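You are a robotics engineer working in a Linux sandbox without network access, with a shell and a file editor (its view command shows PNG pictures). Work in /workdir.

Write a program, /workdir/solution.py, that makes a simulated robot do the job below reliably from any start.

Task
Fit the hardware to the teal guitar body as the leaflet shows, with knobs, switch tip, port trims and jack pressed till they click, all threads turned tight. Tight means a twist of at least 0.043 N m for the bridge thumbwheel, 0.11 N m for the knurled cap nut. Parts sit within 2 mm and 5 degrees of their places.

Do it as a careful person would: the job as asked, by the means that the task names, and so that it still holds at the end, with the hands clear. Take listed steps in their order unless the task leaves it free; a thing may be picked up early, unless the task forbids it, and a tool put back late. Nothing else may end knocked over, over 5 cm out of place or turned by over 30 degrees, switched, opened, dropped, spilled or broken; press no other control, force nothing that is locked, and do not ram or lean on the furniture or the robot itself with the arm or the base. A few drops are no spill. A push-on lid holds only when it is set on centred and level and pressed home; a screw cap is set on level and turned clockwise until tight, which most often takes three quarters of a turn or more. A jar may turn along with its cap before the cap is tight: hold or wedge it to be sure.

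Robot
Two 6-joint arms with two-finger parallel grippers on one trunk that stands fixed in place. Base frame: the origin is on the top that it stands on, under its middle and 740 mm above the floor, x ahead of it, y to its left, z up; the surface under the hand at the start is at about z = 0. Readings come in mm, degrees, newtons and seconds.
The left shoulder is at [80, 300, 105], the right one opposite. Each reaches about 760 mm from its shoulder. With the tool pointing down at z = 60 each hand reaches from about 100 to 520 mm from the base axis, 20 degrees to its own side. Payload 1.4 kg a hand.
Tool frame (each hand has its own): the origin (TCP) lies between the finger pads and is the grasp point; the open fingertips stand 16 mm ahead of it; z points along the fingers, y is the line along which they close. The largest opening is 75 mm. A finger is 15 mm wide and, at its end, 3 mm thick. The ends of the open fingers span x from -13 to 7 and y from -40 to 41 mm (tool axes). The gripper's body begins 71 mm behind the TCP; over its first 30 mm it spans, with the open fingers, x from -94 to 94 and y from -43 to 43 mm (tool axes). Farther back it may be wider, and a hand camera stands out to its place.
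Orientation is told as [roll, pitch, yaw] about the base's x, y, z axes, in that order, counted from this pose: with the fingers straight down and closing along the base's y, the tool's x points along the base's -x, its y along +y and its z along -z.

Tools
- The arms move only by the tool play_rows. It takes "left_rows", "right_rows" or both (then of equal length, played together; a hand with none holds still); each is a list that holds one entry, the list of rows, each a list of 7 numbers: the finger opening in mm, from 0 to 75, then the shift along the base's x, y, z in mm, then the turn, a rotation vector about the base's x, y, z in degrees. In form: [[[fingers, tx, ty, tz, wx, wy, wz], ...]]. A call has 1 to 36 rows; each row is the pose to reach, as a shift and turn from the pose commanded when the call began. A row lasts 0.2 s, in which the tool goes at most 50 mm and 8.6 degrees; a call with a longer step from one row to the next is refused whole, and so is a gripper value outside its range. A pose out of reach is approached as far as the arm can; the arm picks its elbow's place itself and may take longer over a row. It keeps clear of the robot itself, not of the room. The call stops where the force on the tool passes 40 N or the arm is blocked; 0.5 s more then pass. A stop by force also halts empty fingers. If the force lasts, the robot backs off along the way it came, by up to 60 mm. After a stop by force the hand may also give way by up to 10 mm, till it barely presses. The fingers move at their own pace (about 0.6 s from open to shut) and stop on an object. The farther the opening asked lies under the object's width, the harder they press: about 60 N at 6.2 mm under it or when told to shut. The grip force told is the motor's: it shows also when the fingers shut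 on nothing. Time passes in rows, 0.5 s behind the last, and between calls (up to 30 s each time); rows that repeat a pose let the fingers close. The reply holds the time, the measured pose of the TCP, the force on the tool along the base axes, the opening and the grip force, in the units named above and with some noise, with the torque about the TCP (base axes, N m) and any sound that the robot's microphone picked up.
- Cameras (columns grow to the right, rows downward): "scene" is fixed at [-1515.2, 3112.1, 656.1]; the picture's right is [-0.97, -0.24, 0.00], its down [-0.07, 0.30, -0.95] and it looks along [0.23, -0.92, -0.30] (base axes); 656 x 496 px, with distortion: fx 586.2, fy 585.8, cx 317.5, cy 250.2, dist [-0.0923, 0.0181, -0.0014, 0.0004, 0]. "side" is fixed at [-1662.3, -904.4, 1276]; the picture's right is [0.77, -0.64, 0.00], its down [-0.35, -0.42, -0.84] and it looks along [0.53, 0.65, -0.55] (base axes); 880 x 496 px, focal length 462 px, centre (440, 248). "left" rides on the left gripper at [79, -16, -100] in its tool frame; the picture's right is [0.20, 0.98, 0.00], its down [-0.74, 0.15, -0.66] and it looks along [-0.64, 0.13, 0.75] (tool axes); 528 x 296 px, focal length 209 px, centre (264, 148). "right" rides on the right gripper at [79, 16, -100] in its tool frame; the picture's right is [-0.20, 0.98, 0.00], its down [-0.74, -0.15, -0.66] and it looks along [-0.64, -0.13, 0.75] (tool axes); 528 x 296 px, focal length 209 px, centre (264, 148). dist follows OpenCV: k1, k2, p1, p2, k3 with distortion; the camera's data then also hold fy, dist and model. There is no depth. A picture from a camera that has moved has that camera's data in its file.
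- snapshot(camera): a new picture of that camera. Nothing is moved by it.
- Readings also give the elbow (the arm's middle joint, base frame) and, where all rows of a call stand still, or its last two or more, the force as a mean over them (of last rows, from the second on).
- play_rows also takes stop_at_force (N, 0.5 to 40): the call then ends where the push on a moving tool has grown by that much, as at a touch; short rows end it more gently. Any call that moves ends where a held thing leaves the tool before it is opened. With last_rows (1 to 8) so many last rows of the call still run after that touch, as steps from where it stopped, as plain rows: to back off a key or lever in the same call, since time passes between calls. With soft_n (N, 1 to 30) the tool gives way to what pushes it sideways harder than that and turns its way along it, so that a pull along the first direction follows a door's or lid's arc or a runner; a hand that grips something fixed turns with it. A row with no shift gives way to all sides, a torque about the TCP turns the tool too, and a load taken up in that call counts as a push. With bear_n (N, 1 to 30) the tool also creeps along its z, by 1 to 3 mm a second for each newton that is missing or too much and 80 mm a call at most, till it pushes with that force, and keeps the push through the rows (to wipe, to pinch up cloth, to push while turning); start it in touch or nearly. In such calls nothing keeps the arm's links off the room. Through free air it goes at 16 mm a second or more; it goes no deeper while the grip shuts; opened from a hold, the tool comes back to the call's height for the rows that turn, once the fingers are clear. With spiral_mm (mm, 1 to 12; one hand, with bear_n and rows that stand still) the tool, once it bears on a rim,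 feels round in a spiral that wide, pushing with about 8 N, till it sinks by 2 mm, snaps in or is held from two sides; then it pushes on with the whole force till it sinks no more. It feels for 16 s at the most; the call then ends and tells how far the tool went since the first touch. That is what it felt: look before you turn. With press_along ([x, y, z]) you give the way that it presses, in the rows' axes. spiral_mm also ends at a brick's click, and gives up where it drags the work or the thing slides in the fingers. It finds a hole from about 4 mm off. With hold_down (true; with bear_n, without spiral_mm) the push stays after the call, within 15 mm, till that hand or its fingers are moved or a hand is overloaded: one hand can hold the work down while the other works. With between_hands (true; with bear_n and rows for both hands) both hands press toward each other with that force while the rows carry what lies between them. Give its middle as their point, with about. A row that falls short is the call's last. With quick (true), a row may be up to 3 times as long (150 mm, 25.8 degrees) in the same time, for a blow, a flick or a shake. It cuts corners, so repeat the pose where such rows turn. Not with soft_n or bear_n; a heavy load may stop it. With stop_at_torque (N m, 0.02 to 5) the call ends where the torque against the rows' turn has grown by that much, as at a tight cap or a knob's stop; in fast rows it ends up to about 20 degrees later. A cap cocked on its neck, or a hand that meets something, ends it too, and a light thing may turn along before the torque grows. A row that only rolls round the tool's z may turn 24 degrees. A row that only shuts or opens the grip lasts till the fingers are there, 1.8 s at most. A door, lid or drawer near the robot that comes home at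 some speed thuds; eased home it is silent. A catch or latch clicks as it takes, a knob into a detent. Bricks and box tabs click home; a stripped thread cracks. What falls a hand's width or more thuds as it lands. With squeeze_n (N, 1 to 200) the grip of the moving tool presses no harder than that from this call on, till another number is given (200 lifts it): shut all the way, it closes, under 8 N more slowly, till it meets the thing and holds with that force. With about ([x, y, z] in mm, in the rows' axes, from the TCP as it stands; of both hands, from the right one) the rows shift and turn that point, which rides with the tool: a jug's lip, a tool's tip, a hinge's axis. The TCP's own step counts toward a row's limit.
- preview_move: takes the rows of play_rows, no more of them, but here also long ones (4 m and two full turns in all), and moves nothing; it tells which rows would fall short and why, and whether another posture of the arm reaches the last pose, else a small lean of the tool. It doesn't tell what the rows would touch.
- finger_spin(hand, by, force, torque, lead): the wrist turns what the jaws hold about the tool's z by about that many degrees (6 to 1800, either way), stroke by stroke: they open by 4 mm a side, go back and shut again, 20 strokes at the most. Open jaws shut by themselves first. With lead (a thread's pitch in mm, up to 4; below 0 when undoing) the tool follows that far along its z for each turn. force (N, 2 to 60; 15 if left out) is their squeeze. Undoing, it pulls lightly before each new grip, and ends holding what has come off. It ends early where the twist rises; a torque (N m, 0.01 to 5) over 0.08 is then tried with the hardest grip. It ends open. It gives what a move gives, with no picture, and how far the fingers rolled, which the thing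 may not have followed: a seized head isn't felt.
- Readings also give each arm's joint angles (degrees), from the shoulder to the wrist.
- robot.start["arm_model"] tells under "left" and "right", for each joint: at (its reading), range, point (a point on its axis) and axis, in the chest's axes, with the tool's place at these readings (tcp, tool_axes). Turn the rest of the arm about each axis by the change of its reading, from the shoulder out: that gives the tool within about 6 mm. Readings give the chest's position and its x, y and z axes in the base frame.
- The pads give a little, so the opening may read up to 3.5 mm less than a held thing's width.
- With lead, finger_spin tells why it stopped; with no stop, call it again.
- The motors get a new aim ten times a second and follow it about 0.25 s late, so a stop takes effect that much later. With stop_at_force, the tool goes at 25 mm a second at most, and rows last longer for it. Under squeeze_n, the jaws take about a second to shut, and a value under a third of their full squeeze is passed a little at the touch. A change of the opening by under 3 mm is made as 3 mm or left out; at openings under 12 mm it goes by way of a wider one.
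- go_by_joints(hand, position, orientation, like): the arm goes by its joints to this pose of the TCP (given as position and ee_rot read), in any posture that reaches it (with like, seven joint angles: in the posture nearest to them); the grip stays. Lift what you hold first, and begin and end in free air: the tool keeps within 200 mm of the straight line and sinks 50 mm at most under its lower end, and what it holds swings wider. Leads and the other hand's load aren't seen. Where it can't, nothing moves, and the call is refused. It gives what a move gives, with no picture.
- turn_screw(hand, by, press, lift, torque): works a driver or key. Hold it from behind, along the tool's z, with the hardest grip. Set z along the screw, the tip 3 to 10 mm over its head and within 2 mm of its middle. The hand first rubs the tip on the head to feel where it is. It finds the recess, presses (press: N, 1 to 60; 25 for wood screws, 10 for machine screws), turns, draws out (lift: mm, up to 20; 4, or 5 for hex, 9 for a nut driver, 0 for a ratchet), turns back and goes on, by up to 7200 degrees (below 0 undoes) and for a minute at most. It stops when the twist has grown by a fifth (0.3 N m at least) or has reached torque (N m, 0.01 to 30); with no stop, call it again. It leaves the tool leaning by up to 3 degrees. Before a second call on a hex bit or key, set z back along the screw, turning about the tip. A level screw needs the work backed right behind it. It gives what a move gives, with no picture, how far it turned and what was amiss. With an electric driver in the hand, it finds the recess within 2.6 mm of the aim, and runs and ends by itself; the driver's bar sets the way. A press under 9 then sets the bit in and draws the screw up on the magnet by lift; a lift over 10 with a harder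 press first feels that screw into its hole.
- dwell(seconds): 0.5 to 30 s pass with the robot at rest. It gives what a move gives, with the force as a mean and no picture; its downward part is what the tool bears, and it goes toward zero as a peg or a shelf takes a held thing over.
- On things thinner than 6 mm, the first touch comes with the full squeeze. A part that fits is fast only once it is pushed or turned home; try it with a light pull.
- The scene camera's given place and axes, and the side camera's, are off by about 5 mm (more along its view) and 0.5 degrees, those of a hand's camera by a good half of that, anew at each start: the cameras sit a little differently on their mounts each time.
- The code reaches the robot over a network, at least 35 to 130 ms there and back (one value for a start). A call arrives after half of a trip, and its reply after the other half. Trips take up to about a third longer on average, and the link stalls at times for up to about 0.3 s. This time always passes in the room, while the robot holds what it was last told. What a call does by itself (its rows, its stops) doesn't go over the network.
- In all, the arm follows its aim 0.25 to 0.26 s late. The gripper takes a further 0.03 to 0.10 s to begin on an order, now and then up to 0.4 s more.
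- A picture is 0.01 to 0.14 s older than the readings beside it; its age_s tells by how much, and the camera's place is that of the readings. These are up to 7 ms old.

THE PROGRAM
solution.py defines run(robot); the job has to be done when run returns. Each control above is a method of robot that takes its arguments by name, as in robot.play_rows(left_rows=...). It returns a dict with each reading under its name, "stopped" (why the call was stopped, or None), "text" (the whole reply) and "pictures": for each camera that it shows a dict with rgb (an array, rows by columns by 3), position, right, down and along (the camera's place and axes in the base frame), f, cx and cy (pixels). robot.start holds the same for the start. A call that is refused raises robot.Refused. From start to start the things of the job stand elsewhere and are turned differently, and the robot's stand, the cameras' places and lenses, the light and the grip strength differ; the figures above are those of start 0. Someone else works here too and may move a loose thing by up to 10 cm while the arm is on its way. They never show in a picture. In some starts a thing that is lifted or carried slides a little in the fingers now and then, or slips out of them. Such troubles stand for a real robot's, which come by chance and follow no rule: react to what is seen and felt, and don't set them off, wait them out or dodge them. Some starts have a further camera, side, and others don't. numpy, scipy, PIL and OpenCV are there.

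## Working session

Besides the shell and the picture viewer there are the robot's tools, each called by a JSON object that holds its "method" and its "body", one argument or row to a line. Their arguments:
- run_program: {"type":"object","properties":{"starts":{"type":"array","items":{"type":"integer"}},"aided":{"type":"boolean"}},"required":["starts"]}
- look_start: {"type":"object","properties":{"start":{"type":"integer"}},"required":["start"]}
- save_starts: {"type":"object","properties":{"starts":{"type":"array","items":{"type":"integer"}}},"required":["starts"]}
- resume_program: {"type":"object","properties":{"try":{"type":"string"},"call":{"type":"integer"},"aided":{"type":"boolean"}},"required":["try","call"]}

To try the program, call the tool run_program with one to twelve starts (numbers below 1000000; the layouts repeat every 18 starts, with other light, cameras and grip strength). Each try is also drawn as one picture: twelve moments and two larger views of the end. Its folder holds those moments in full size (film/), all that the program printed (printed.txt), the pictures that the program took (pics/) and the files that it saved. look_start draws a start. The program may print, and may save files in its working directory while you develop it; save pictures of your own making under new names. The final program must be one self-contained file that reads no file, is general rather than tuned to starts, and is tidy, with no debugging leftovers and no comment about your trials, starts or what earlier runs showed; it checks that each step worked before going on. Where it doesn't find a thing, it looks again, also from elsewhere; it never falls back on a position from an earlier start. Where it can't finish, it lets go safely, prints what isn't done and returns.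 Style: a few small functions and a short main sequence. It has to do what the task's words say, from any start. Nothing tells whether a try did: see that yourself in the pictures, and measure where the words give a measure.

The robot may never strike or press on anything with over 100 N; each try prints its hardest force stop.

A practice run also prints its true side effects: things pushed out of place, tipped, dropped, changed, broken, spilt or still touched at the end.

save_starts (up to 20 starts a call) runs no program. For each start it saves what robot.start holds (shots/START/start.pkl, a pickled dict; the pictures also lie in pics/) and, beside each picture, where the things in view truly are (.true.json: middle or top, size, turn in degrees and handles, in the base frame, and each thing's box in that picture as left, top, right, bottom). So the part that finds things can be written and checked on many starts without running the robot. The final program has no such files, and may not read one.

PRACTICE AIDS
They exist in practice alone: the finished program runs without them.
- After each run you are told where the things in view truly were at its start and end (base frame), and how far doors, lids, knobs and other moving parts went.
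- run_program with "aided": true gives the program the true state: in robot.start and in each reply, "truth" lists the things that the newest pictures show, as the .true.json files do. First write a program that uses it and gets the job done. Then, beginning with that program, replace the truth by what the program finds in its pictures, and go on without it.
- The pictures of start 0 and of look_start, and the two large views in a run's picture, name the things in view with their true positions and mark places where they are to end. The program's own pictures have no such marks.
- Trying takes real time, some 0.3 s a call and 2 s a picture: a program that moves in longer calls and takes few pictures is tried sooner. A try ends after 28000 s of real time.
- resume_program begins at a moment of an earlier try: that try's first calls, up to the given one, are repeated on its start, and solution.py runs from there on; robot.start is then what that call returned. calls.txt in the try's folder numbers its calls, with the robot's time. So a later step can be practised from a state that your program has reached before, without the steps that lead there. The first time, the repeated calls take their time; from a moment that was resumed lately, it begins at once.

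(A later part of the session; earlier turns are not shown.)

```bash
cd /workdir && cat src/p6_arm.py src/p7_cell.py src/p8a_plan.py
```

```text
# ------------------------------------------------------------------------------------ the arms

def read_pose(reply, name):
    T = flat(*reply[name + '_position'])
    T[:3, :3] = Rotation.from_euler('xyz', reply[name + '_ee_rot'], degrees=True).as_matrix()
    return T @ DOWN


def camera_pose(picture):
    T = flat(*picture['position'])
    T[:3, :3] = Rotation.from_matrix(np.array([picture[axis] for axis in ('right', 'down', 'along')]).T).as_matrix()
    return T


@dataclass
class Load:
    """A part in the hand; hold is its pose in the tool's frame."""
    kind: Kind
    hold: np.ndarray
    width: float


class Arm:
    """One arm. All poses that it takes and gives are true ones, as far as the gauge and the last look tell."""

    def __init__(self, robot, name):
        self.robot, self.name, self.side = robot, name, 1 if name == 'left' else -1
        mount = inv(read_pose(robot.start, name)) @ camera_pose(robot.start['pictures'][name])
        self.gauge = Gauge(SHOULDERS[name], mount)
        self.joints, self.ways, self.correction = np.zeros(6), np.zeros(6), np.eye(4)
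        self.opening, self.load, self.cast = 75, None, np.array([4.75, 0, 0])
        self.take(robot.start)

    def take(self, reply):
        self.reading, self.gap = read_pose(reply, self.name), reply[self.name + '_finger_gap']
        self.force, self.moment = np.array(reply[self.name + '_ft_force']), np.array(reply[self.name + '_moment'])
        self.heard = str(reply.get('heard') or '')
        self.went_by(solve_joints(inv(self.gauge.shoulder) @ self.reading))

    def went_by(self, joints):
        """Follows which side of its play each joint is on."""
        self.ways, self.joints = np.clip(self.ways + (joints - self.joints) / 0.12, -1, 1), joints

    @property
    def tool(self):
        return self.correction @ self.gauge.frames(self.joints, self.ways)[-1, 0]

    @property
    def camera(self):
        return self.tool @ self.gauge.mount

    @property
    def part(self):
        return self.tool @ self.load.hold

    def view(self):
        """A new picture, with the hand itself left out."""
        view = View(self.robot.snapshot(camera=self.name)['pictures'][self.name], self.camera)
        if len(self.gauge.finger_sightings) < 8 and not self.load:
            self.see_fingers(view)
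        view = view.behind([(hand_shape(self.gap), self.tool)], 2 if self.gauge.finger_sightings else 8)
        self.cast = view.balance(self.cast)
        return view

    def see_fingers(self, view):
        """Learns how the camera sits on the hand."""
        model = [(hand_shape(self.gap), self.tool)]
        match = fit(view, model, view.camera, (3, 3, 5, 0.3, 0.3, 0.3), (9, 6, 4, 3, 2, 1.5))
        note('fingers', match.support, match.count, twist(inv(view.camera) @ match.move @ view.camera))  # dev
        if match.support > 0.5:
            self.gauge.finger_sightings.append((inv(match.move @ self.tool) @ view.camera, self.gauge.weight(match)))
            adjust([self.gauge], 3)
            view.camera = self.camera

    def play(self, steps, **options):
        """Plays shifts and turns from where the tool is; gives the reply."""
        rows = [[float(self.opening), *map(float, step)] for step in steps]
        try:
            reply = self.robot.play_rows(**{self.name + '_rows': [rows]}, **options)
        except self.robot.Refused as refusal:
            raise Trouble(f'a move was refused: {refusal}') from refusal
        self.take(reply)
        return reply

    def steps_by(self, path):
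        return [step_to(self.reading, T) for T in self.gauge.shoulder @ chain(path)[-1]]

    def joints_for(self, tools):
        """The readings at which the tool will have these poses when it comes straight from here."""
        tools = inv(self.correction) @ tools
        ways = np.clip(self.ways + (self.gauge.joints_for(tools, self.ways) - self.joints) / 0.12, -1, 1)
        return self.gauge.joints_for(tools, ways)

    def reach(self, tool, pace=12, **options):
        """Goes straight to a pose, by pace mm a row; gives the reply."""
        joints = self.joints_for(tool)
        if room_in(joints)[0] < -1.5:
            raise Trouble('a pose is out of reach')
        step = self.steps_by(joints)[0]
        count = int(min(max(norm(step[:3]) / pace, norm(step[3:]) / 5), 34)) + 1
        return self.play([step * min(k / count, 1) for k in range(1, count + 2)], **options)

    def rise(self, height):
        """Moves the command straight up or down, also while the tool presses on something."""
        self.check(self.reach(flat(z=height) @ self.tool, 6))

    def push(self, distance, give):
        """Lowers the tool by distance, or until it lags its command by give; gives the lag."""
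        end, lag = self.tool[2, 3] - distance, 0
        while (step := min(self.tool[2, 3] - end + 0.4, give - lag)) > 0.9:
            lag += step - self.tool[2, 3]
            self.rise(-step)
            lag += self.tool[2, 3]
            note('push', step, 'left', self.tool[2, 3] - end, 'lag', lag, self.force, self.heard)  # dev
        return lag

    def settle(self, tool, tolerance=0.5, tries=5):
        """Goes to a pose and corrects till it is there."""
        for _ in range(tries):
            miss = step_to(self.tool, tool)
            size = norm(miss * (1, 1, 0.6, 0.8, 0.8, 0.8))
            if size < tolerance:
                break
            self.check(self.reach(stepped(self.tool, miss * (1 if size > 2 else 0.7))))

    def grip(self, opening, **options):
        self.opening = opening
        return self.play([np.zeros(6)], **options)

    def check(self, reply):
        if reply['stopped']:
            raise Trouble(f"the {self.name} arm was stopped: {reply['stopped']}")

    def above(self, joints, height):
        """The posture higher up: straight up where the arm can, else by its shoulder."""
        joints = np.ravel(joints)
        tool = self.gauge.frames(joints)[-1, 0]
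        straight = self.gauge.joints_for(flat(z=height) @ tool)[0]
        lift = np.degrees(height / norm(tool[:2, 3] - self.gauge.shoulder[:2, 3]))
        return straight if room_in(straight) > 2 else joints - (0, lift, 0, 0, 0, 0)

    def clearances(self, terrain, joints, gap, margin=Terrain.NARROW, loaded=True):
        """How far the fingers with their load, and the rest of the arm, are above the terrain in each posture."""
        frames = self.gauge.frames(joints)
        fingers = finger_points(gap)
        if self.load and loaded:
            fingers = np.vstack([fingers, carry(self.load.hold, self.load.kind.points[::3])])
        links = np.concatenate([carry(frames[2], np.linspace(0, (245, 0, 60), 7)), carry(frames[4], [(0, 0, 0)])], 1)
        return (terrain.clearance(carry(frames[-1], fingers), margin),
                np.minimum(terrain.clearance(carry(frames[-1], palm_points(-16 * self.side)), Terrain.WIDE),
                           terrain.clearance(links, Terrain.VERY_WIDE) - 40))

    def path_to(self, terrain, goal, margin=25):
        """A way by the joints that keeps above the terrain, arching no higher than it has to."""
        along = np.linspace(0, 1, 80)[:, None]
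        for lift in (0, 5, 10, 16, 24, 35, 50):
            share = along if lift == 0 else along ** 2 * (3 - 2 * along)
            path = self.joints + share * (goal - self.joints)
            path[:, 1:2] -= lift * np.minimum(1.2 * np.sin(np.pi * along), 1)
            clear = np.minimum(*self.clearances(terrain, path, max(self.gap, self.opening), Terrain.WIDE))
            needed = np.minimum(margin, np.minimum(clear[0] + 150 * along, clear[-1] + 150 * (1 - along)) - 4)[:, 0]
            if (clear >= needed).all() and room_in(path[1:]).min() > -2:
                return path
        raise Trouble('no free way was found')

    def follow(self, path, far=True):
        """Moves along rows of joint angles."""
        tools = chain(path)[-1]
        steps = twist(inv(tools[:-1]) @ tools[1:])
        rows = np.r_[0, np.cumsum(np.maximum(norm(steps[:, :3]) / 36, norm(steps[:, 3:]) / 6.8) + 1e-6)]
        count = int(rows[-1]) + 3
        at = np.interp(np.arange(1, count + 1), [0, 2, count - 2, count], [0, 1, rows[-1] - 1, rows[-1]]
                       if count > 4 else np.array([0, 2, count - 2, count]) * rows[-1] / count)
        path = np.array([np.interp(at, rows, column) for column in path.T]).T
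        self.correction = np.eye(4) if far else self.correction
        for part in np.array_split(path, count // 23 + 1):
            steps = self.steps_by(part)
            for joints in part[:-1]:
                self.went_by(joints)
            self.check(self.play(steps + steps[-1:]))

    def outlines(self):
        """The arm as solids that the other one has to keep off."""
        frames = self.gauge.frames(self.joints)[:, 0]
        box = grid(*[(-45, 45)] * 3)
        return [carry(frames[-1], np.vstack([palm_points(0), finger_points(75)])),
                *[np.vstack([a[:3, 3] + box, b[:3, 3] + box]) for a, b in zip(frames[1:4], frames[2:5])]]


# ------------------------------------------------------------------------------------ looking around

SURVEY_CELLS = raised_to(grid(np.arange(40, 720, 25), np.arange(-1000, 1001, 25)), 10)


def near(T, radius):
    return ramp(norm(SURVEY_CELLS[:, :2] - T[:2, 3]), radius + 25, radius - 25)


def outlooks(arm, count=900):
    """Tool poses from which to look around, how well each shows each cell of the bench, and how fresh it is."""
    random, tools, covers = np.random.default_rng(0), [], []
    view = View(arm.robot.start['pictures'][arm.name], arm.gauge.mount).behind([(hand_shape(12), np.eye(4))], 14)
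    while len(tools) < count:
        swing, radius, z, turn, tilt, bank = random.uniform((-70, 200, 120, -100, -35, -25), (100, 520, 260, 100, 30, 25))
        base = arm.gauge.shoulder @ flat(yaw=swing * arm.side)
        tool = aimed((*carry(base, (radius, 0, 0))[:2], z), swing * arm.side + turn, tilt, bank)
        if room_in(solve_joints(inv(arm.gauge.shoulder) @ tool)) > 8:
            view.camera = tool @ arm.gauge.mount
            rays = SURVEY_CELLS - view.camera[:3, 3]
            shown = view.shows(view.project(SURVEY_CELLS), 22) & (view.depth(SURVEY_CELLS) > 50)
            tools.append(tool)
            covers.append(shown * ramp(norm(rays), 540, 260) * ramp(-rays[:, 2] / norm(rays), 0.3, 0.6))
    return np.array(tools), np.array(covers, np.float32), np.ones(count)


class Cell:
    """Both arms and what they know of the bench. One arm works at a time, the other is parked."""

    def __init__(self, robot):
        self.arms = [Arm(robot, name) for name in SHOULDERS]
        self.scene = Scene([arm.gauge for arm in self.arms])
        self.outlooks = {arm: outlooks(arm) for arm in self.arms}
        self.unseen, self.parked, self.fitted = np.ones(len(SURVEY_CELLS)), set(), {}

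    @property
    def body(self):
        return self.scene.find(BODY)[0]

    def terrain(self, arm):
        """What an arm has to keep clear of, with the other one where it is parked."""
        return self.scene.terrain([solid for other in self.parked - {arm} for solid in other.outlines()])

    def park(self, arm):
        if arm not in self.parked:
            arm.follow(arm.path_to(self.terrain(arm), np.array([100 * arm.side, 0, 90, 70, 0, 0])))
            self.parked.add(arm)

    def travel(self, arm, joints):
        for other in self.arms:
            if other is not arm:
                self.park(other)
        self.parked.discard(arm)
        arm.follow(arm.path_to(self.terrain(arm), joints))

    def look(self, arm):
        """Takes a picture and learns all that it shows; gives the view and the places seen."""
        arm.correction = np.eye(4)
        view = arm.view()
        around = view.behind([(arm.load.kind.shape, arm.part)], 5) if arm.load else view
        seen = self.scene.recognise(arm, around)
        self.scene.discover(arm, around, seen)
        view.camera = arm.camera
        note('look', arm.name, arm.joints, arm.gauge.camera_doubt(arm.joints), len(seen))  # dev
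        dump(self, arm, view)  # dev
        return view, seen

    def look_out(self, arm, worth, least=0):
        """Looks from an outlook that is near and worth much, and more than least; gives the view."""
        tools, covers, fresh = self.outlooks[arm]
        joints, worth = arm.gauge.joints_for(tools), worth * fresh
        order = np.argsort(-worth * np.sqrt(arm.gauge.camera_doubt(joints)[1]) / (200 + norm(joints - arm.joints)))[:200]
        clear = np.minimum(*arm.clearances(self.terrain(arm), joints[order], 75, Terrain.WIDE))
        for best in order[(clear > 55) & (room_in(joints[order]) > 3) & (worth[order] > least)][:5]:
            fresh[best] *= 0.2
            try:
                arm.opening = arm.opening if arm.load else 75 if len(arm.gauge.finger_sightings) < 4 else 12
                self.travel(arm, joints[best])
            except Trouble:
                continue
            view, _ = self.look(arm)
            self.unseen *= 1 - 0.95 * covers[best]
            return view
        return None

    def look_at(self, arm, wanted, least=0):
        return self.look_out(arm, self.outlooks[arm][1] @ wanted, least)

    def find_body(self):
        teal = np.zeros(len(SURVEY_CELLS))
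        for arm in [self.arms[k // 3 % 2] for k in range(18)]:
            view = self.look_at(arm, (self.unseen + 0.1) * (SURVEY_CELLS[:, 0] > 150) + 20 * teal)
            if self.scene.find(BODY):
                return arm
            if view:
                pixels = view.project(SURVEY_CELLS)
                teal = np.where(view.shows(pixels), view.at(view.teal(), pixels), teal)
        raise Trouble('the guitar body was not found')

    def sweep(self, arm, wanted, least, done=lambda: False):
        """Looks over those of the wanted cells that were not seen lately."""
        for _ in range(14):
            if done() or not self.look_at(arm, self.unseen * wanted, least):
                break

    def study_islands(self, done):
        """Looks at each unexplained patch so that all of it is in the picture."""
        tried = np.zeros((0, 2))
        while not done() and len(tried) < 16:
            choices = []
            for island in self.scene.islands():
                tries = (norm(tried - island.mean(0)) < 50).sum()
                wanted = norm(SURVEY_CELLS[:, None, :2] - island).min(1) < 20
                for arm in self.arms if tries < 3 and wanted.any() else []:
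                    worth = self.outlooks[arm][1][:, wanted].min(1)
                    urge = worth.max() * min(len(island), 12) * 0.3 ** tries * (1 if arm in self.parked else 2)
                    choices.append((urge, arm, worth, island.mean(0)))
            if not choices:
                break
            _, arm, worth, middle = max(choices, key=lambda choice: choice[0])
            note('island', middle, worth.max())  # dev
            tried = np.vstack([tried, middle])
            self.look_out(arm, worth ** 2)

    def survey(self):
        """Finds the body, gauges each arm by it, and looks the bench over."""
        first = self.find_body()
        self.unseen[:] = 1
        for arm in sorted(self.arms, key=lambda arm: arm is not first):
            for _ in range(10):
                if sum(sighting[0] is self.body.place for sighting in arm.gauge.sightings) < 5:
                    self.look_at(arm, near(self.body.pose, 130))
            self.sweep(arm, near(self.body.pose, 680) * (0.2 + 0.8 * (SURVEY_CELLS[:, 1] * arm.side > 0)), 5)
        self.study_islands(lambda: not any(map(self.scene.lacking, STOCK)))


# ------------------------------------------------------------------------------------ planning

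TILTS = (0, 7, 14, 21, 28, 34, 39, 43, 47, -10, -20, -28, -35, -41)
NO_WAY = 1e6


@dataclass(eq=False)
class Seat:
    """Where a part goes on its host. It meets the host at entry mm above that, and is let go at release."""
    kind: Kind
    host: 'Seat'
    offset: np.ndarray
    entry: float
    release: float = 0
    finish: str = None


def turned(T, turns):
    return np.array([T @ flat(yaw=yaw) for yaw in np.arange(turns) * 360 / turns])


def holds_of(rest):
    """The ways to hold a resting part: its poses in the tool's frame, its widths there, and their costs."""
    rows = [(inv(aimed(grip.point, grip.heading, tilt) @ flat(-np.clip(tilt / 4, -4, 4.5), 0, -FINGERTIP)) @ rest.pose,
             grip.width, grip.cost) for grip in rest.grips for tilt in TILTS]
    return map(np.array, zip(*rows))


def costs_of(arm, terrain, parts, holds, gaps):
    """How hard it is for an arm to have a part at each of these poses in each of these holds."""
    tools = parts[:, None] @ inv(holds)
    lean = 180 - tilt_of(tools)
    costs = np.full(lean.shape, NO_WAY)
    for gap in set(gaps):
        index = np.nonzero((gaps == gap) & (lean < 62) & (abs(tools[..., 2, 1]) < 0.2))
        joints = arm.gauge.joints_for(tools[index])
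        room = room_in(joints)
        index, joints, room = tuple(np.array(index)[:, room > 1]), joints[room > 1], room[room > 1]
        if len(joints):
            fingers, palm = arm.clearances(terrain, joints, gap, loaded=False)
            snug = arm.clearances(terrain, joints, gap + 6, loaded=False)[0] < -1.5
            costs[index] = (0.3 * lean[index] + 0.02 * lean[index] ** 2 + 60 * ramp(room, 18, 0) ** 2 + 30 * snug
                            + 40 * ramp(palm, 25, 0) + NO_WAY * ((fingers < -1.5) | (palm < 3)))
    return costs


def opened(width, by):
    return np.minimum(width + by, 75)


def free_spots(terrain, radius):
    """Places on the bench with room for a part of this radius and for the fingers."""
    spots = raised_to(grid(np.arange(60, 500, 36), np.arange(-720, 721, 36)), 0)
    around = raised_to(grid(*[np.linspace(-1, 1, 7)] * 2), 0)
    around = around[norm(around) < 1.1] * (radius + 14)
    return spots[terrain.clearance(spots[:, None] + around, Terrain.WIDE) > -0.5]


@dataclass
class Plan:
    """A move of a part by an arm, from the pose source to the pose target."""
    cost: float
    arm: Arm
    thing: Thing
    source: np.ndarray
    load: Load
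    target: np.ndarray
    direct: bool


def plan_move(cell, thing, goal):
    """The easiest move that takes a part to its goal, or else to a spot from where that is easier."""
    kind, rest = thing.kind, thing.rest
    holds, widths, extras = holds_of(rest)
    sources, goals = turned(thing.pose @ inv(rest.pose), rest.turns) @ rest.pose, turned(goal, kind.turns)
    terrains = {arm: cell.terrain(arm) for arm in cell.arms}
    picks = {arm: costs_of(arm, terrains[arm], sources, holds, opened(widths, 13)) + extras for arm in cell.arms}
    puts = {arm: costs_of(arm, terrains[arm], goals, holds, opened(widths, 9)) * 1.5 for arm in cell.arms}

    def best(arm, targets, costs, direct):
        total = costs + picks[arm].min(0)
        target, hold = np.unravel_index(total.argmin(), total.shape)
        source = sources[picks[arm][:, hold].argmin()]
        return Plan(total.min(), arm, thing, inv(thing.pose) @ source, Load(kind, holds[hold], widths[hold]),
                    targets[target], direct)

    plans = [best(arm, goals, puts[arm], True) for arm in cell.arms]
    if min(plan.cost for plan in plans) > 110:
        spots = free_spots(terrains[cell.arms[0]], kind.radius)
        spots = spots[np.random.default_rng(0).permutation(len(spots))[:110]]
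        stops = np.concatenate([turned(flat(*spot), ROUND) @ rest.pose for spot in spots])
        costs = {arm: costs_of(arm, terrains[arm], stops, holds, opened(widths, 13)) for arm in cell.arms}
        onward = np.min([(costs[arm] + extras + puts[arm].min(0)).min(1) for arm in cell.arms], 0)
        onward = np.tile(onward.reshape(len(spots), rest.turns, -1).min(1), rest.turns).reshape(-1, 1)
        plans += [best(arm, stops, costs[arm] + onward + 60, False) for arm in cell.arms]
    return min(plans, key=lambda plan: plan.cost)
```

```bash
cd /workdir && cat src/p8b_skills.py src/p9_main.py dev/wrap.py dev/x1.py build.py
```

```text
# ------------------------------------------------------------------------------------ handling

SQUEEZE = 60
SEARCH = [(0, 0), (0, 0), *[(radius * np.cos(angle), radius * np.sin(angle))
                            for radius, count in ((0.7, 5), (1.4, 8)) for angle in np.arange(count) * 4 * np.pi / (count + 0.3)]]


def see_load(arm, view):
    """Learns from a picture how the part sits in the fingers."""
    model = [(arm.load.kind.shape, arm.part)]
    frame = arm.tool @ flat(z=10)
    loose = fit(view, model, frame, (3, 0.4, 3, 0.7, 6, 0.7), (6, 4, 3, 2, 1.5))
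    match = fit(view, model, frame, (1.5, 0.4, 0.15, 0.3, 0.3, 0.5), (3, 2, 1.5, 1.5))
    note('load', match.support, match.count, twist(inv(frame) @ match.move @ frame), 'loose', loose.support, twist(inv(frame) @ loose.move @ frame))  # dev
    match = loose if loose.support > match.support + 0.08 else match
    if match.support > 0.3:
        arm.load.hold = inv(arm.tool) @ match.move @ arm.part


def focus(cell, arm, place, frame):
    """Looks closely at a place; from then on the arm's poses count from what the picture shows there."""
    view = arm.view()
    own = cell.scene.without(view, place)
    if arm.load:
        see_load(arm, view)
        own = own.behind([(arm.load.kind.shape, arm.part)])
    spread = (3, 3, 2, 0.3, 0.3, 0.5) if place is cell.body.place else (3, 3, 0.4, 0.12, 0.12, 1)
    match = fit(own, model_of(cell.scene.group(place)), flat(*frame[:3, 3]), spread, (5, 3, 2, 1.5))
    note('focus', match.support, match.count, step_to(frame, match.move @ frame))  # dev
    arm.correction = inv(match.move) @ arm.correction
    view.camera = own.camera = arm.camera
    dump(cell, arm, view)  # dev
    if match.support < 0.3:
        raise Trouble(f'the {cell.scene.group(place)[0].kind.name} is not where it was')
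    return own


def locate(cell, view, thing):
    """Finds how a mounted part lies in the play of its seat; gives the share of its edges found."""
    above = [other for other in cell.scene.group(thing.place) if other.pose[2, 3] > thing.pose[2, 3] + 12]
    match = fit(view.behind(model_of(above)), model_of([thing]), thing.pose, (1, 1, 0.01, 0.01, 0.01, 1), (4, 3, 2, 1.5))
    loose = fit(view.behind(model_of(above)), model_of([thing]), thing.pose, (1, 1, 3, 3, 3, 1), (6, 4, 3, 2, 1.5))  # dev
    note('locate', thing.kind.name, match.support, match.count, step_to(thing.pose, match.move @ thing.pose), 'loose', loose.support, step_to(thing.pose, loose.move @ thing.pose))  # dev
    if match.support > 0.3:
        thing.offset = inv(thing.place.pose) @ match.move @ thing.pose
    return match.support


def lift(arm, height):
    joints = arm.above(arm.joints, height)
    arm.check(arm.reach(arm.correction @ arm.gauge.frames(joints)[-1, 0]))


def pick(cell, plan):
    arm, thing, load = plan.arm, plan.thing, plan.load

    def grasp(height=0):
        tool = thing.pose @ plan.source @ inv(load.hold)
        return arm.gauge.frames(arm.above(arm.gauge.joints_for(tool), height))[-1, 0] if height else tool

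    arm.opening, planned = opened(load.width, 13), thing.pose
    cell.travel(arm, arm.gauge.joints_for(grasp(55))[0])
    _, seen = cell.look(arm)
    if thing.place not in seen or norm(step_to(planned, thing.pose)[:3]) > 8:
        raise Trouble(f'the {thing.kind.name} is not where it was')
    top = carry(thing.pose, thing.kind.points)[:, 2].max() + 4 - carry(grasp(), finger_points(0))[:, 2].min()
    arm.check(arm.reach(grasp(top)))
    focus(cell, arm, thing.place, thing.pose)
    arm.settle(grasp(top), 1.5)
    arm.check(arm.reach(grasp(), 5))
    arm.settle(grasp(), 1, 2)
    note('at grasp', step_to(arm.tool, grasp()))  # dev
    hold = inv(arm.tool) @ thing.pose @ plan.source
    hold[1, 3] = load.hold[1, 3]
    arm.grip(0, squeeze_n=SQUEEZE)
    note('gripped', arm.gap, load.width, arm.force)  # dev
    arm.load = Load(load.kind, hold, load.width)
    cell.scene.things.remove(thing)
    lift(arm, 45)
    if arm.gap < load.width - 4:
        arm.load = None
        raise Trouble(f'the {thing.kind.name} is not in the hand')


def release(arm):
    load, arm.load = arm.load, None
    arm.grip(opened(load.width, 9), squeeze_n=200)


def put_down(cell, plan):
    arm, rest = plan.arm, plan.thing.rest
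    tool = plan.target @ inv(arm.load.hold)
    cell.travel(arm, arm.above(arm.gauge.joints_for(tool), 40))
    view, _ = cell.look(arm)
    see_load(arm, view)
    arm.check(arm.reach(flat(z=3) @ plan.target @ inv(arm.load.hold)))
    arm.rise(arm.push(8, 2.5) - 1)
    level = arm.part @ inv(rest.pose)
    note('put down', level[:3, 3], tilt_of(level), arm.force)  # dev
    release(arm)
    cell.scene.things += things_at(rest, flat(*level[:2, 3], 0, yaw_of(level)))
    lift(arm, 50)


def line_up(cell, arm, host, offset):
    """Brings the held part to a pose on its host, going by pictures."""
    for _ in range(3):
        focus(cell, arm, host.place, host.pose @ offset)
        miss = step_to(arm.part, host.pose @ offset)
        note('line', miss)  # dev
        if norm(miss * (1, 1, 0.25, 0.5, 0.5, 0.7)) < 0.5:
            break
        arm.settle(host.pose @ offset @ inv(arm.load.hold), 0.5, 2)


def insert(cell, arm, seat, host, offset):
    """Feels the held part into its seat: it is lowered lightly, and where it is held up, tried beside."""
    def height():
        return arm.part[2, 3] - (host.pose @ offset)[2, 3]

    cell.travel(arm, arm.above(arm.gauge.joints_for(flat(z=seat.entry) @ host.pose @ offset @ inv(arm.load.hold)), 28))
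    cell.look(arm)
    view = focus(cell, arm, host.place, host.pose @ offset)
    if host.kind is not BODY:
        locate(cell, view, host)
    arm.check(arm.reach(flat(z=seat.entry + 3) @ host.pose @ offset @ inv(arm.load.hold)))
    for shift in SEARCH:
        line_up(cell, arm, host, flat(*shift, seat.entry + 2) @ offset)
        lag = arm.push(height() - seat.release + 3, 3.5)
        note('TRY', seat.kind.name, shift, step_to(host.pose @ offset, arm.part), arm.force)  # dev
        focus(cell, arm, host.place, host.pose @ offset)  # dev
        note('seen', step_to(host.pose @ offset, arm.part))  # dev
        if height() < seat.entry - 2.2:
            return lag
        arm.rise(lag + 2)
    raise Trouble(f'the {seat.kind.name} did not go in')


def press(arm, floor):
    """Presses down till something clicks, the force is high or the tool is at the floor; then eases off."""
    free, lag = arm.force[2], 0
    for _ in range(14):
        lag += 2 - arm.tool[2, 3]
        arm.rise(-2)
        lag += arm.tool[2, 3]
        note('press', arm.tool[2, 3] - floor, lag, arm.force, arm.heard)  # dev
        if arm.force[2] > 31 or arm.tool[2, 3] < floor - 4:
            break
    arm.rise(lag)


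def tap(cell, arm, top):
    """Presses on a point with the closed fingers."""
    arm.opening = 0
    corner = np.clip((180 - tilt_of(arm.tool)) / 3, 0, 6) * np.sign(-arm.tool[2, 0])
    tool = pose(top - carry(arm.tool, (corner, 0, FINGERTIP))) @ arm.tool
    arm.check(arm.reach(flat(z=14) @ tool))
    focus(cell, arm, cell.body.place, flat(*top))
    arm.settle(flat(z=10) @ tool, 0.8, 2)
    arm.rise(arm.push(14, 3.5))
    press(arm, tool[2, 3])


def swing(arm, axis, start, end):
    """Turns the tool from one angle to another about an upright axis."""
    arm.follow(np.array([arm.joints, *arm.gauge.joints_for(inv(arm.correction) @ np.array(
        [flat(*axis, angle) @ inv(flat(*axis)) @ arm.home for angle in np.linspace(start, end, 40)]), arm.ways)]), False)


def tighten(cell, arm, seat, goal):
    axis, angles = goal[:3, 3], np.arange(-240, 241, 4)
    arm.home = pose((*(goal - arm.part)[:2, 3], 0)) @ arm.tool
    joints = arm.gauge.joints_for(inv(arm.correction) @ np.array([flat(*axis, angle) @ inv(flat(*axis)) @ arm.home for angle in angles]))
    fingers, palm = arm.clearances(cell.terrain(arm), joints, arm.load.width + 9, loaded=False)
    blocked = angles[(room_in(joints) < 5) | (fingers < -1.5) | (palm < 5) | (abs(angles) == 240)]
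    low, high = blocked[blocked < 0].max() + 4, blocked[blocked > 0].min() - 4
    note('RANGE', low, high)  # dev
    width, start, total = arm.load.width, 0, 0
    load, arm.load = arm.load, None
    for squeeze in STROKES:
        arm.grip(0, squeeze_n=squeeze)
        before = arm.moment[2]
        swing(arm, axis, start, low)
        total += start - low
        after = arm.play([np.zeros(6)] * 2)[arm.name + '_moment'][2], arm.moment[2], arm.gap, arm.heard, arm.force
        truth = [(t['centre'], t['yaw']) for t in arm.robot.snapshot(camera=arm.name).get('truth', []) if seat.kind.name in t['name'] and norm(np.subtract(t['centre'], axis)) < 35]  # dev
        note('STROKE', squeeze, total, before, *after, truth)  # dev
        arm.grip(width + 8)
        note('opened', arm.moment[2])  # dev
        start = min(high, low + 200)
        swing(arm, axis, low, start)
        focus(cell, arm, cell.body.place, goal)
        arm.settle(flat(*axis, start) @ inv(flat(*axis)) @ arm.home, 0.8, 2)
    arm.load = load


STROKES = [8] * 10 + [5, 12, 16, 20, 25, 30, 40, 60]


def mount(cell, arm, seat, host, offset):
    """Adds a part that was let go to the body, where the picture shows it."""
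    part = host.pose @ offset
    level = BODY_TOP - part[2, 3]
    thing = Thing(seat.kind, host.place, inv(host.place.pose) @ part, None,
                  sunk(seat.kind.shape, level) if level > 0 else seat.kind.shape)
    cell.scene.things.append(thing)
    locate(cell, focus(cell, arm, host.place, part), thing)
    return thing


def fit_part(cell, seat):
    host = cell.fitted.get(seat.host, cell.body)
    for _ in range(5):
        things = [thing for thing in cell.scene.find(seat.kind) if thing.rest]
        if not things:
            cell.unseen[:] = 1
            cell.sweep(cell.arms[1], 1, 5, lambda: any(thing.rest for thing in cell.scene.find(seat.kind)))
            continue
        goal = flat(z=seat.release) @ host.pose @ seat.offset
        plan = min((plan_move(cell, thing, goal) for thing in things), key=lambda plan: plan.cost)
        arm = plan.arm
        note('PLAN', seat.kind.name, plan.arm.name, plan.cost, plan.direct, 180 - tilt_of(plan.target @ inv(plan.load.hold)))  # dev
        if plan.cost >= NO_WAY:
            raise Trouble(f'the {seat.kind.name} is out of reach')
        offset = flat(z=-seat.release) @ inv(host.pose) @ plan.target
        try:
            pick(cell, plan)
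        except Trouble as trouble:
            note('TROUBLE', trouble)  # dev
            lift(arm, 40)
            cell.look(arm)
            continue
        if not plan.direct:
            put_down(cell, plan)
            continue
        lag = insert(cell, arm, seat, host, offset)
        if seat.finish == 'press' and not seat.release:
            arm.rise(lag - 1)
            press(arm, (host.pose @ offset @ inv(arm.load.hold))[2, 3])
        elif seat.finish == 'screw':
            arm.rise(lag - 2)
            checkpoint(cell, 'thread')  # dev
            tighten(cell, arm, seat, host.pose @ offset)
        else:
            arm.rise(lag - 1)
        release(arm)
        lift(arm, 32)
        if seat.finish == 'press' and seat.release:
            tap(cell, arm, (host.pose @ offset)[:3, 3] + (0, 0, seat.kind.height))
            lift(arm, 32)
        cell.fitted[seat] = mount(cell, arm, seat, host, offset)
        return


PICKUP_SEATS = [Seat(kind, None, flat(*at, -10, 90), 10) for kind, at in zip((BLACK, SILVER), CAVITIES)]
PANEL_SEAT = Seat(PANEL, None, flat(*SLOT, -19), 19)
SEATS = [
    *PICKUP_SEATS, *[Seat(RING, seat, flat(z=10), 12.3) for seat in PICKUP_SEATS],
    Seat(TAILPIECE, None, flat(0, STUDS[0][1], 3.3, 90), 16.7),
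    *[Seat(NUT, None, flat(*at, 13), 7, 0, 'screw') for at in STUDS],
    *[Seat(WHEEL, None, flat(*at, 2.2), 17.8, 0, 'screw') for at in POSTS],
    Seat(BRIDGE, None, flat(0, POSTS[0][1], 8.2, 90), 11.8),
    PANEL_SEAT,
    Seat(TIP, PANEL_SEAT, flat(*LEVER, 28), 9, 0, 'press'),
    *[Seat(KNOB, PANEL_SEAT, flat(*at, 23), 12, 0, 'press') for at in SHAFTS],
    Seat(JACK, None, flat(*JACK_HOLE, -21.2), 21.2, 6, 'press'),
    Seat(LARGE_TRIM, None, flat(*LARGE_PORT, -12), 12, 5, 'press'),
    *[Seat(SMALL_TRIM, None, flat(*at, -12), 12, 5, 'press') for at in SMALL_PORTS]]


def run(robot):
    cell = Cell(robot)
    cell.survey()
    checkpoint(cell)  # dev


# ======== development wrapper
import pickle as _pk, time as _time, os as _os, traceback as _tb, zlib as _zl
_LOG, _TXT, _DUMPS, _T0 = [], [], [], _time.time()
_STATE = dict(base=0, resume=RESUME_FILE)


def _fmt(v):
    if isinstance(v, np.ndarray): return '[' + ' '.join(_fmt(x) for x in v) + ']'
    if isinstance(v, (float, np.floating)): return '%.2f' % v if abs(v) < 10 else '%.1f' % v
    if isinstance(v, (tuple, list)): return '(' + ' '.join(_fmt(x) for x in v) + ')'
    return str(v)


def note(*a):
    _TXT.append('%d %s' % (_STATE['base'] + len(_LOG) - 1, ' '.join(map(_fmt, a))))


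def dump(cell, arm, view, **more):
    things = [(t.kind.name, t.pose, t.rest is not None, None if t.shape is None else min(p.points[:, 2].min() for p in t.shape)) for t in cell.scene.things]
    _DUMPS.append(dict(call=_STATE['base'] + len(_LOG) - 1, arm=arm.name, camera=view.camera, tool=arm.tool, gap=arm.gap, things=things, joints=arm.joints,
                       load=arm.load and (arm.load.kind.name, arm.load.hold), **more))


class _Pick(_pk.Pickler):
    def persistent_id(self, o):
        if isinstance(o, _Robot) or o is _STATE.get('robot'): return ('robot',)
        if isinstance(o, Kind): return ('kind', o.name)
        if isinstance(o, Seat): return ('seat', SEATS.index(o))
        if isinstance(o, Rest): return ('rest', RESTS.index(o))
        if isinstance(o, type) and o.__name__ in _OWN: return ('class', o.__name__)
        if isinstance(o, dict) and o is _STATE.get('outlooks'): return ('outlooks',)


class _Unpick(_pk.Unpickler):
    def persistent_load(self, p):
        if p[0] == 'robot': return _STATE['robot']
        if p[0] == 'kind': return next(k for k in globals().values() if isinstance(k, Kind) and k.name == p[1])
        if p[0] == 'seat': return SEATS[p[1]]
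        if p[0] == 'rest': return RESTS[p[1]]
        if p[0] == 'class': return globals()[p[1]]


_OWN = [k for k, v in list(globals().items()) if isinstance(v, type) and v.__module__ == Trouble.__module__]


def checkpoint(cell, name=''):
    n = _STATE['base'] + len(_LOG) - 1
    _STATE['outlooks'] = cell.outlooks
    note('CHECKPOINT', name, 'real %.0f' % (_time.time() - _T0), 'cpu %.0f' % _time.process_time())
    with open('ck%04d.pkl' % n, 'wb') as f: _Pick(f).dump(cell)


def restore(path, robot):
    _STATE['robot'] = robot
    import io
    cell = _Unpick(io.BytesIO(path) if isinstance(path, bytes) else open(path, 'rb')).load()
    if robot is not None:
        robot.start = dict(robot.start, pictures={n: dict(rgb=np.zeros((296, 528, 3), np.uint8), f=209, cx=264, cy=148) for n in SHOULDERS})
        cell.outlooks = {a: outlooks(a) for a in cell.arms}
    return cell


class _Robot:
    def __init__(self, robot):
        self._robot, self.start, self.Refused = robot, robot.start, robot.Refused
        self._keep('start', {}, robot.start)

    def _keep(self, name, k, r):
        r = dict(r); r['pictures'] = {c: {a: b for a, b in p.items() if a != 'rgb'} for c, p in r.get('pictures', {}).items()}
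        _LOG.append((name, k, r))
        extra = [l for l in r.get('text', '').split('\n') if name != 'start' and name != 'snapshot' and not l.startswith(('time', 'left_', 'right_', 'chest', 'head pan')) and 'joints allow' not in l]
        if extra: note('TEXT', name, ' | '.join(extra)[:400])

    def __getattr__(self, name):
        def call(**k):
            r = getattr(self._robot, name)(**k)
            self._keep(name, k, r)
            return r
        return call


_run = run


def run(robot):
    import builtins
    def _print(*a):
        note('PRINT', *a); builtins.print(*a)
    globals()['print'] = _print
    try:
        robot = _STATE['robot'] = _Robot(robot)
        if _STATE['resume']:
            _STATE['base'] = RESUME_CALL
            resumed(restore(_STATE['resume'], robot))
        else:
            (globals().get('trial') or _run)(robot)
    except BaseException:
        builtins.print(_tb.format_exc()[-700:]); note(_tb.format_exc())
    finally:
        note('END real %.0f cpu %.0f' % (_time.time() - _T0, _time.process_time()))
        _pk.dump((_STATE['base'], _LOG, _DUMPS), open('log.pkl', 'wb'))
        open('log.txt', 'w').write('\n'.join(_TXT) + '\n')
def trial(robot):
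    cell = Cell(robot)
    cell.survey()
    checkpoint(cell, 'survey')
    resumed(cell)


def resumed(cell):
    global STROKES
    for k, seat in enumerate(SEATS):
        if seat in cell.fitted: continue
        STROKES = [8] * 10 + [5, 12, 16, 20, 25, 30, 40, 60] if k in (5, 7) else [8] * 9
        try:
            fit_part(cell, seat)
        except Trouble as t:
            print(t)
            for arm in cell.arms:
                if arm.load:
                    lift(arm, 40); arm.follow(arm.path_to(cell.terrain(arm), np.array([100 * arm.side, 0, 90, 70, 0, 0]))); release(arm)
        checkpoint(cell, seat.kind.name)
"""build.py final | dev [extra.py] [run:call]"""
import sys,glob,os
parts=sorted(glob.glob('/workdir/src/p*.py'))
src=''.join(open(f).read() for f in parts)
if sys.argv[1]=='final':
    src=''.join(l for l in src.splitlines(True) if not l.rstrip().endswith('# dev'))
else:
    res='RESUME_FILE, RESUME_CALL = None, 0\n'
    for a in sys.argv[2:]:
        if a.endswith('.py'): src+='\n\n'+open(a).read()
        else:
            r,c=a.split(':'); f=glob.glob(f'/workdir/runs/{r}*/ck{int(c):04d}.pkl')[0]
            import base64,zlib
            res='import base64, zlib\nRESUME_FILE, RESUME_CALL = zlib.decompress(base64.b85decode(%r)), %d\n'%(base64.b85encode(zlib.compress(open(f,'rb').read(),9)),int(c))
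    src+='\n'+res+open('/workdir/dev/wrap.py').read()
compile(src,'solution.py','exec')
open('/workdir/solution.py','w').write(src); print(len(src.splitlines()),'lines',len(src),'bytes')
```

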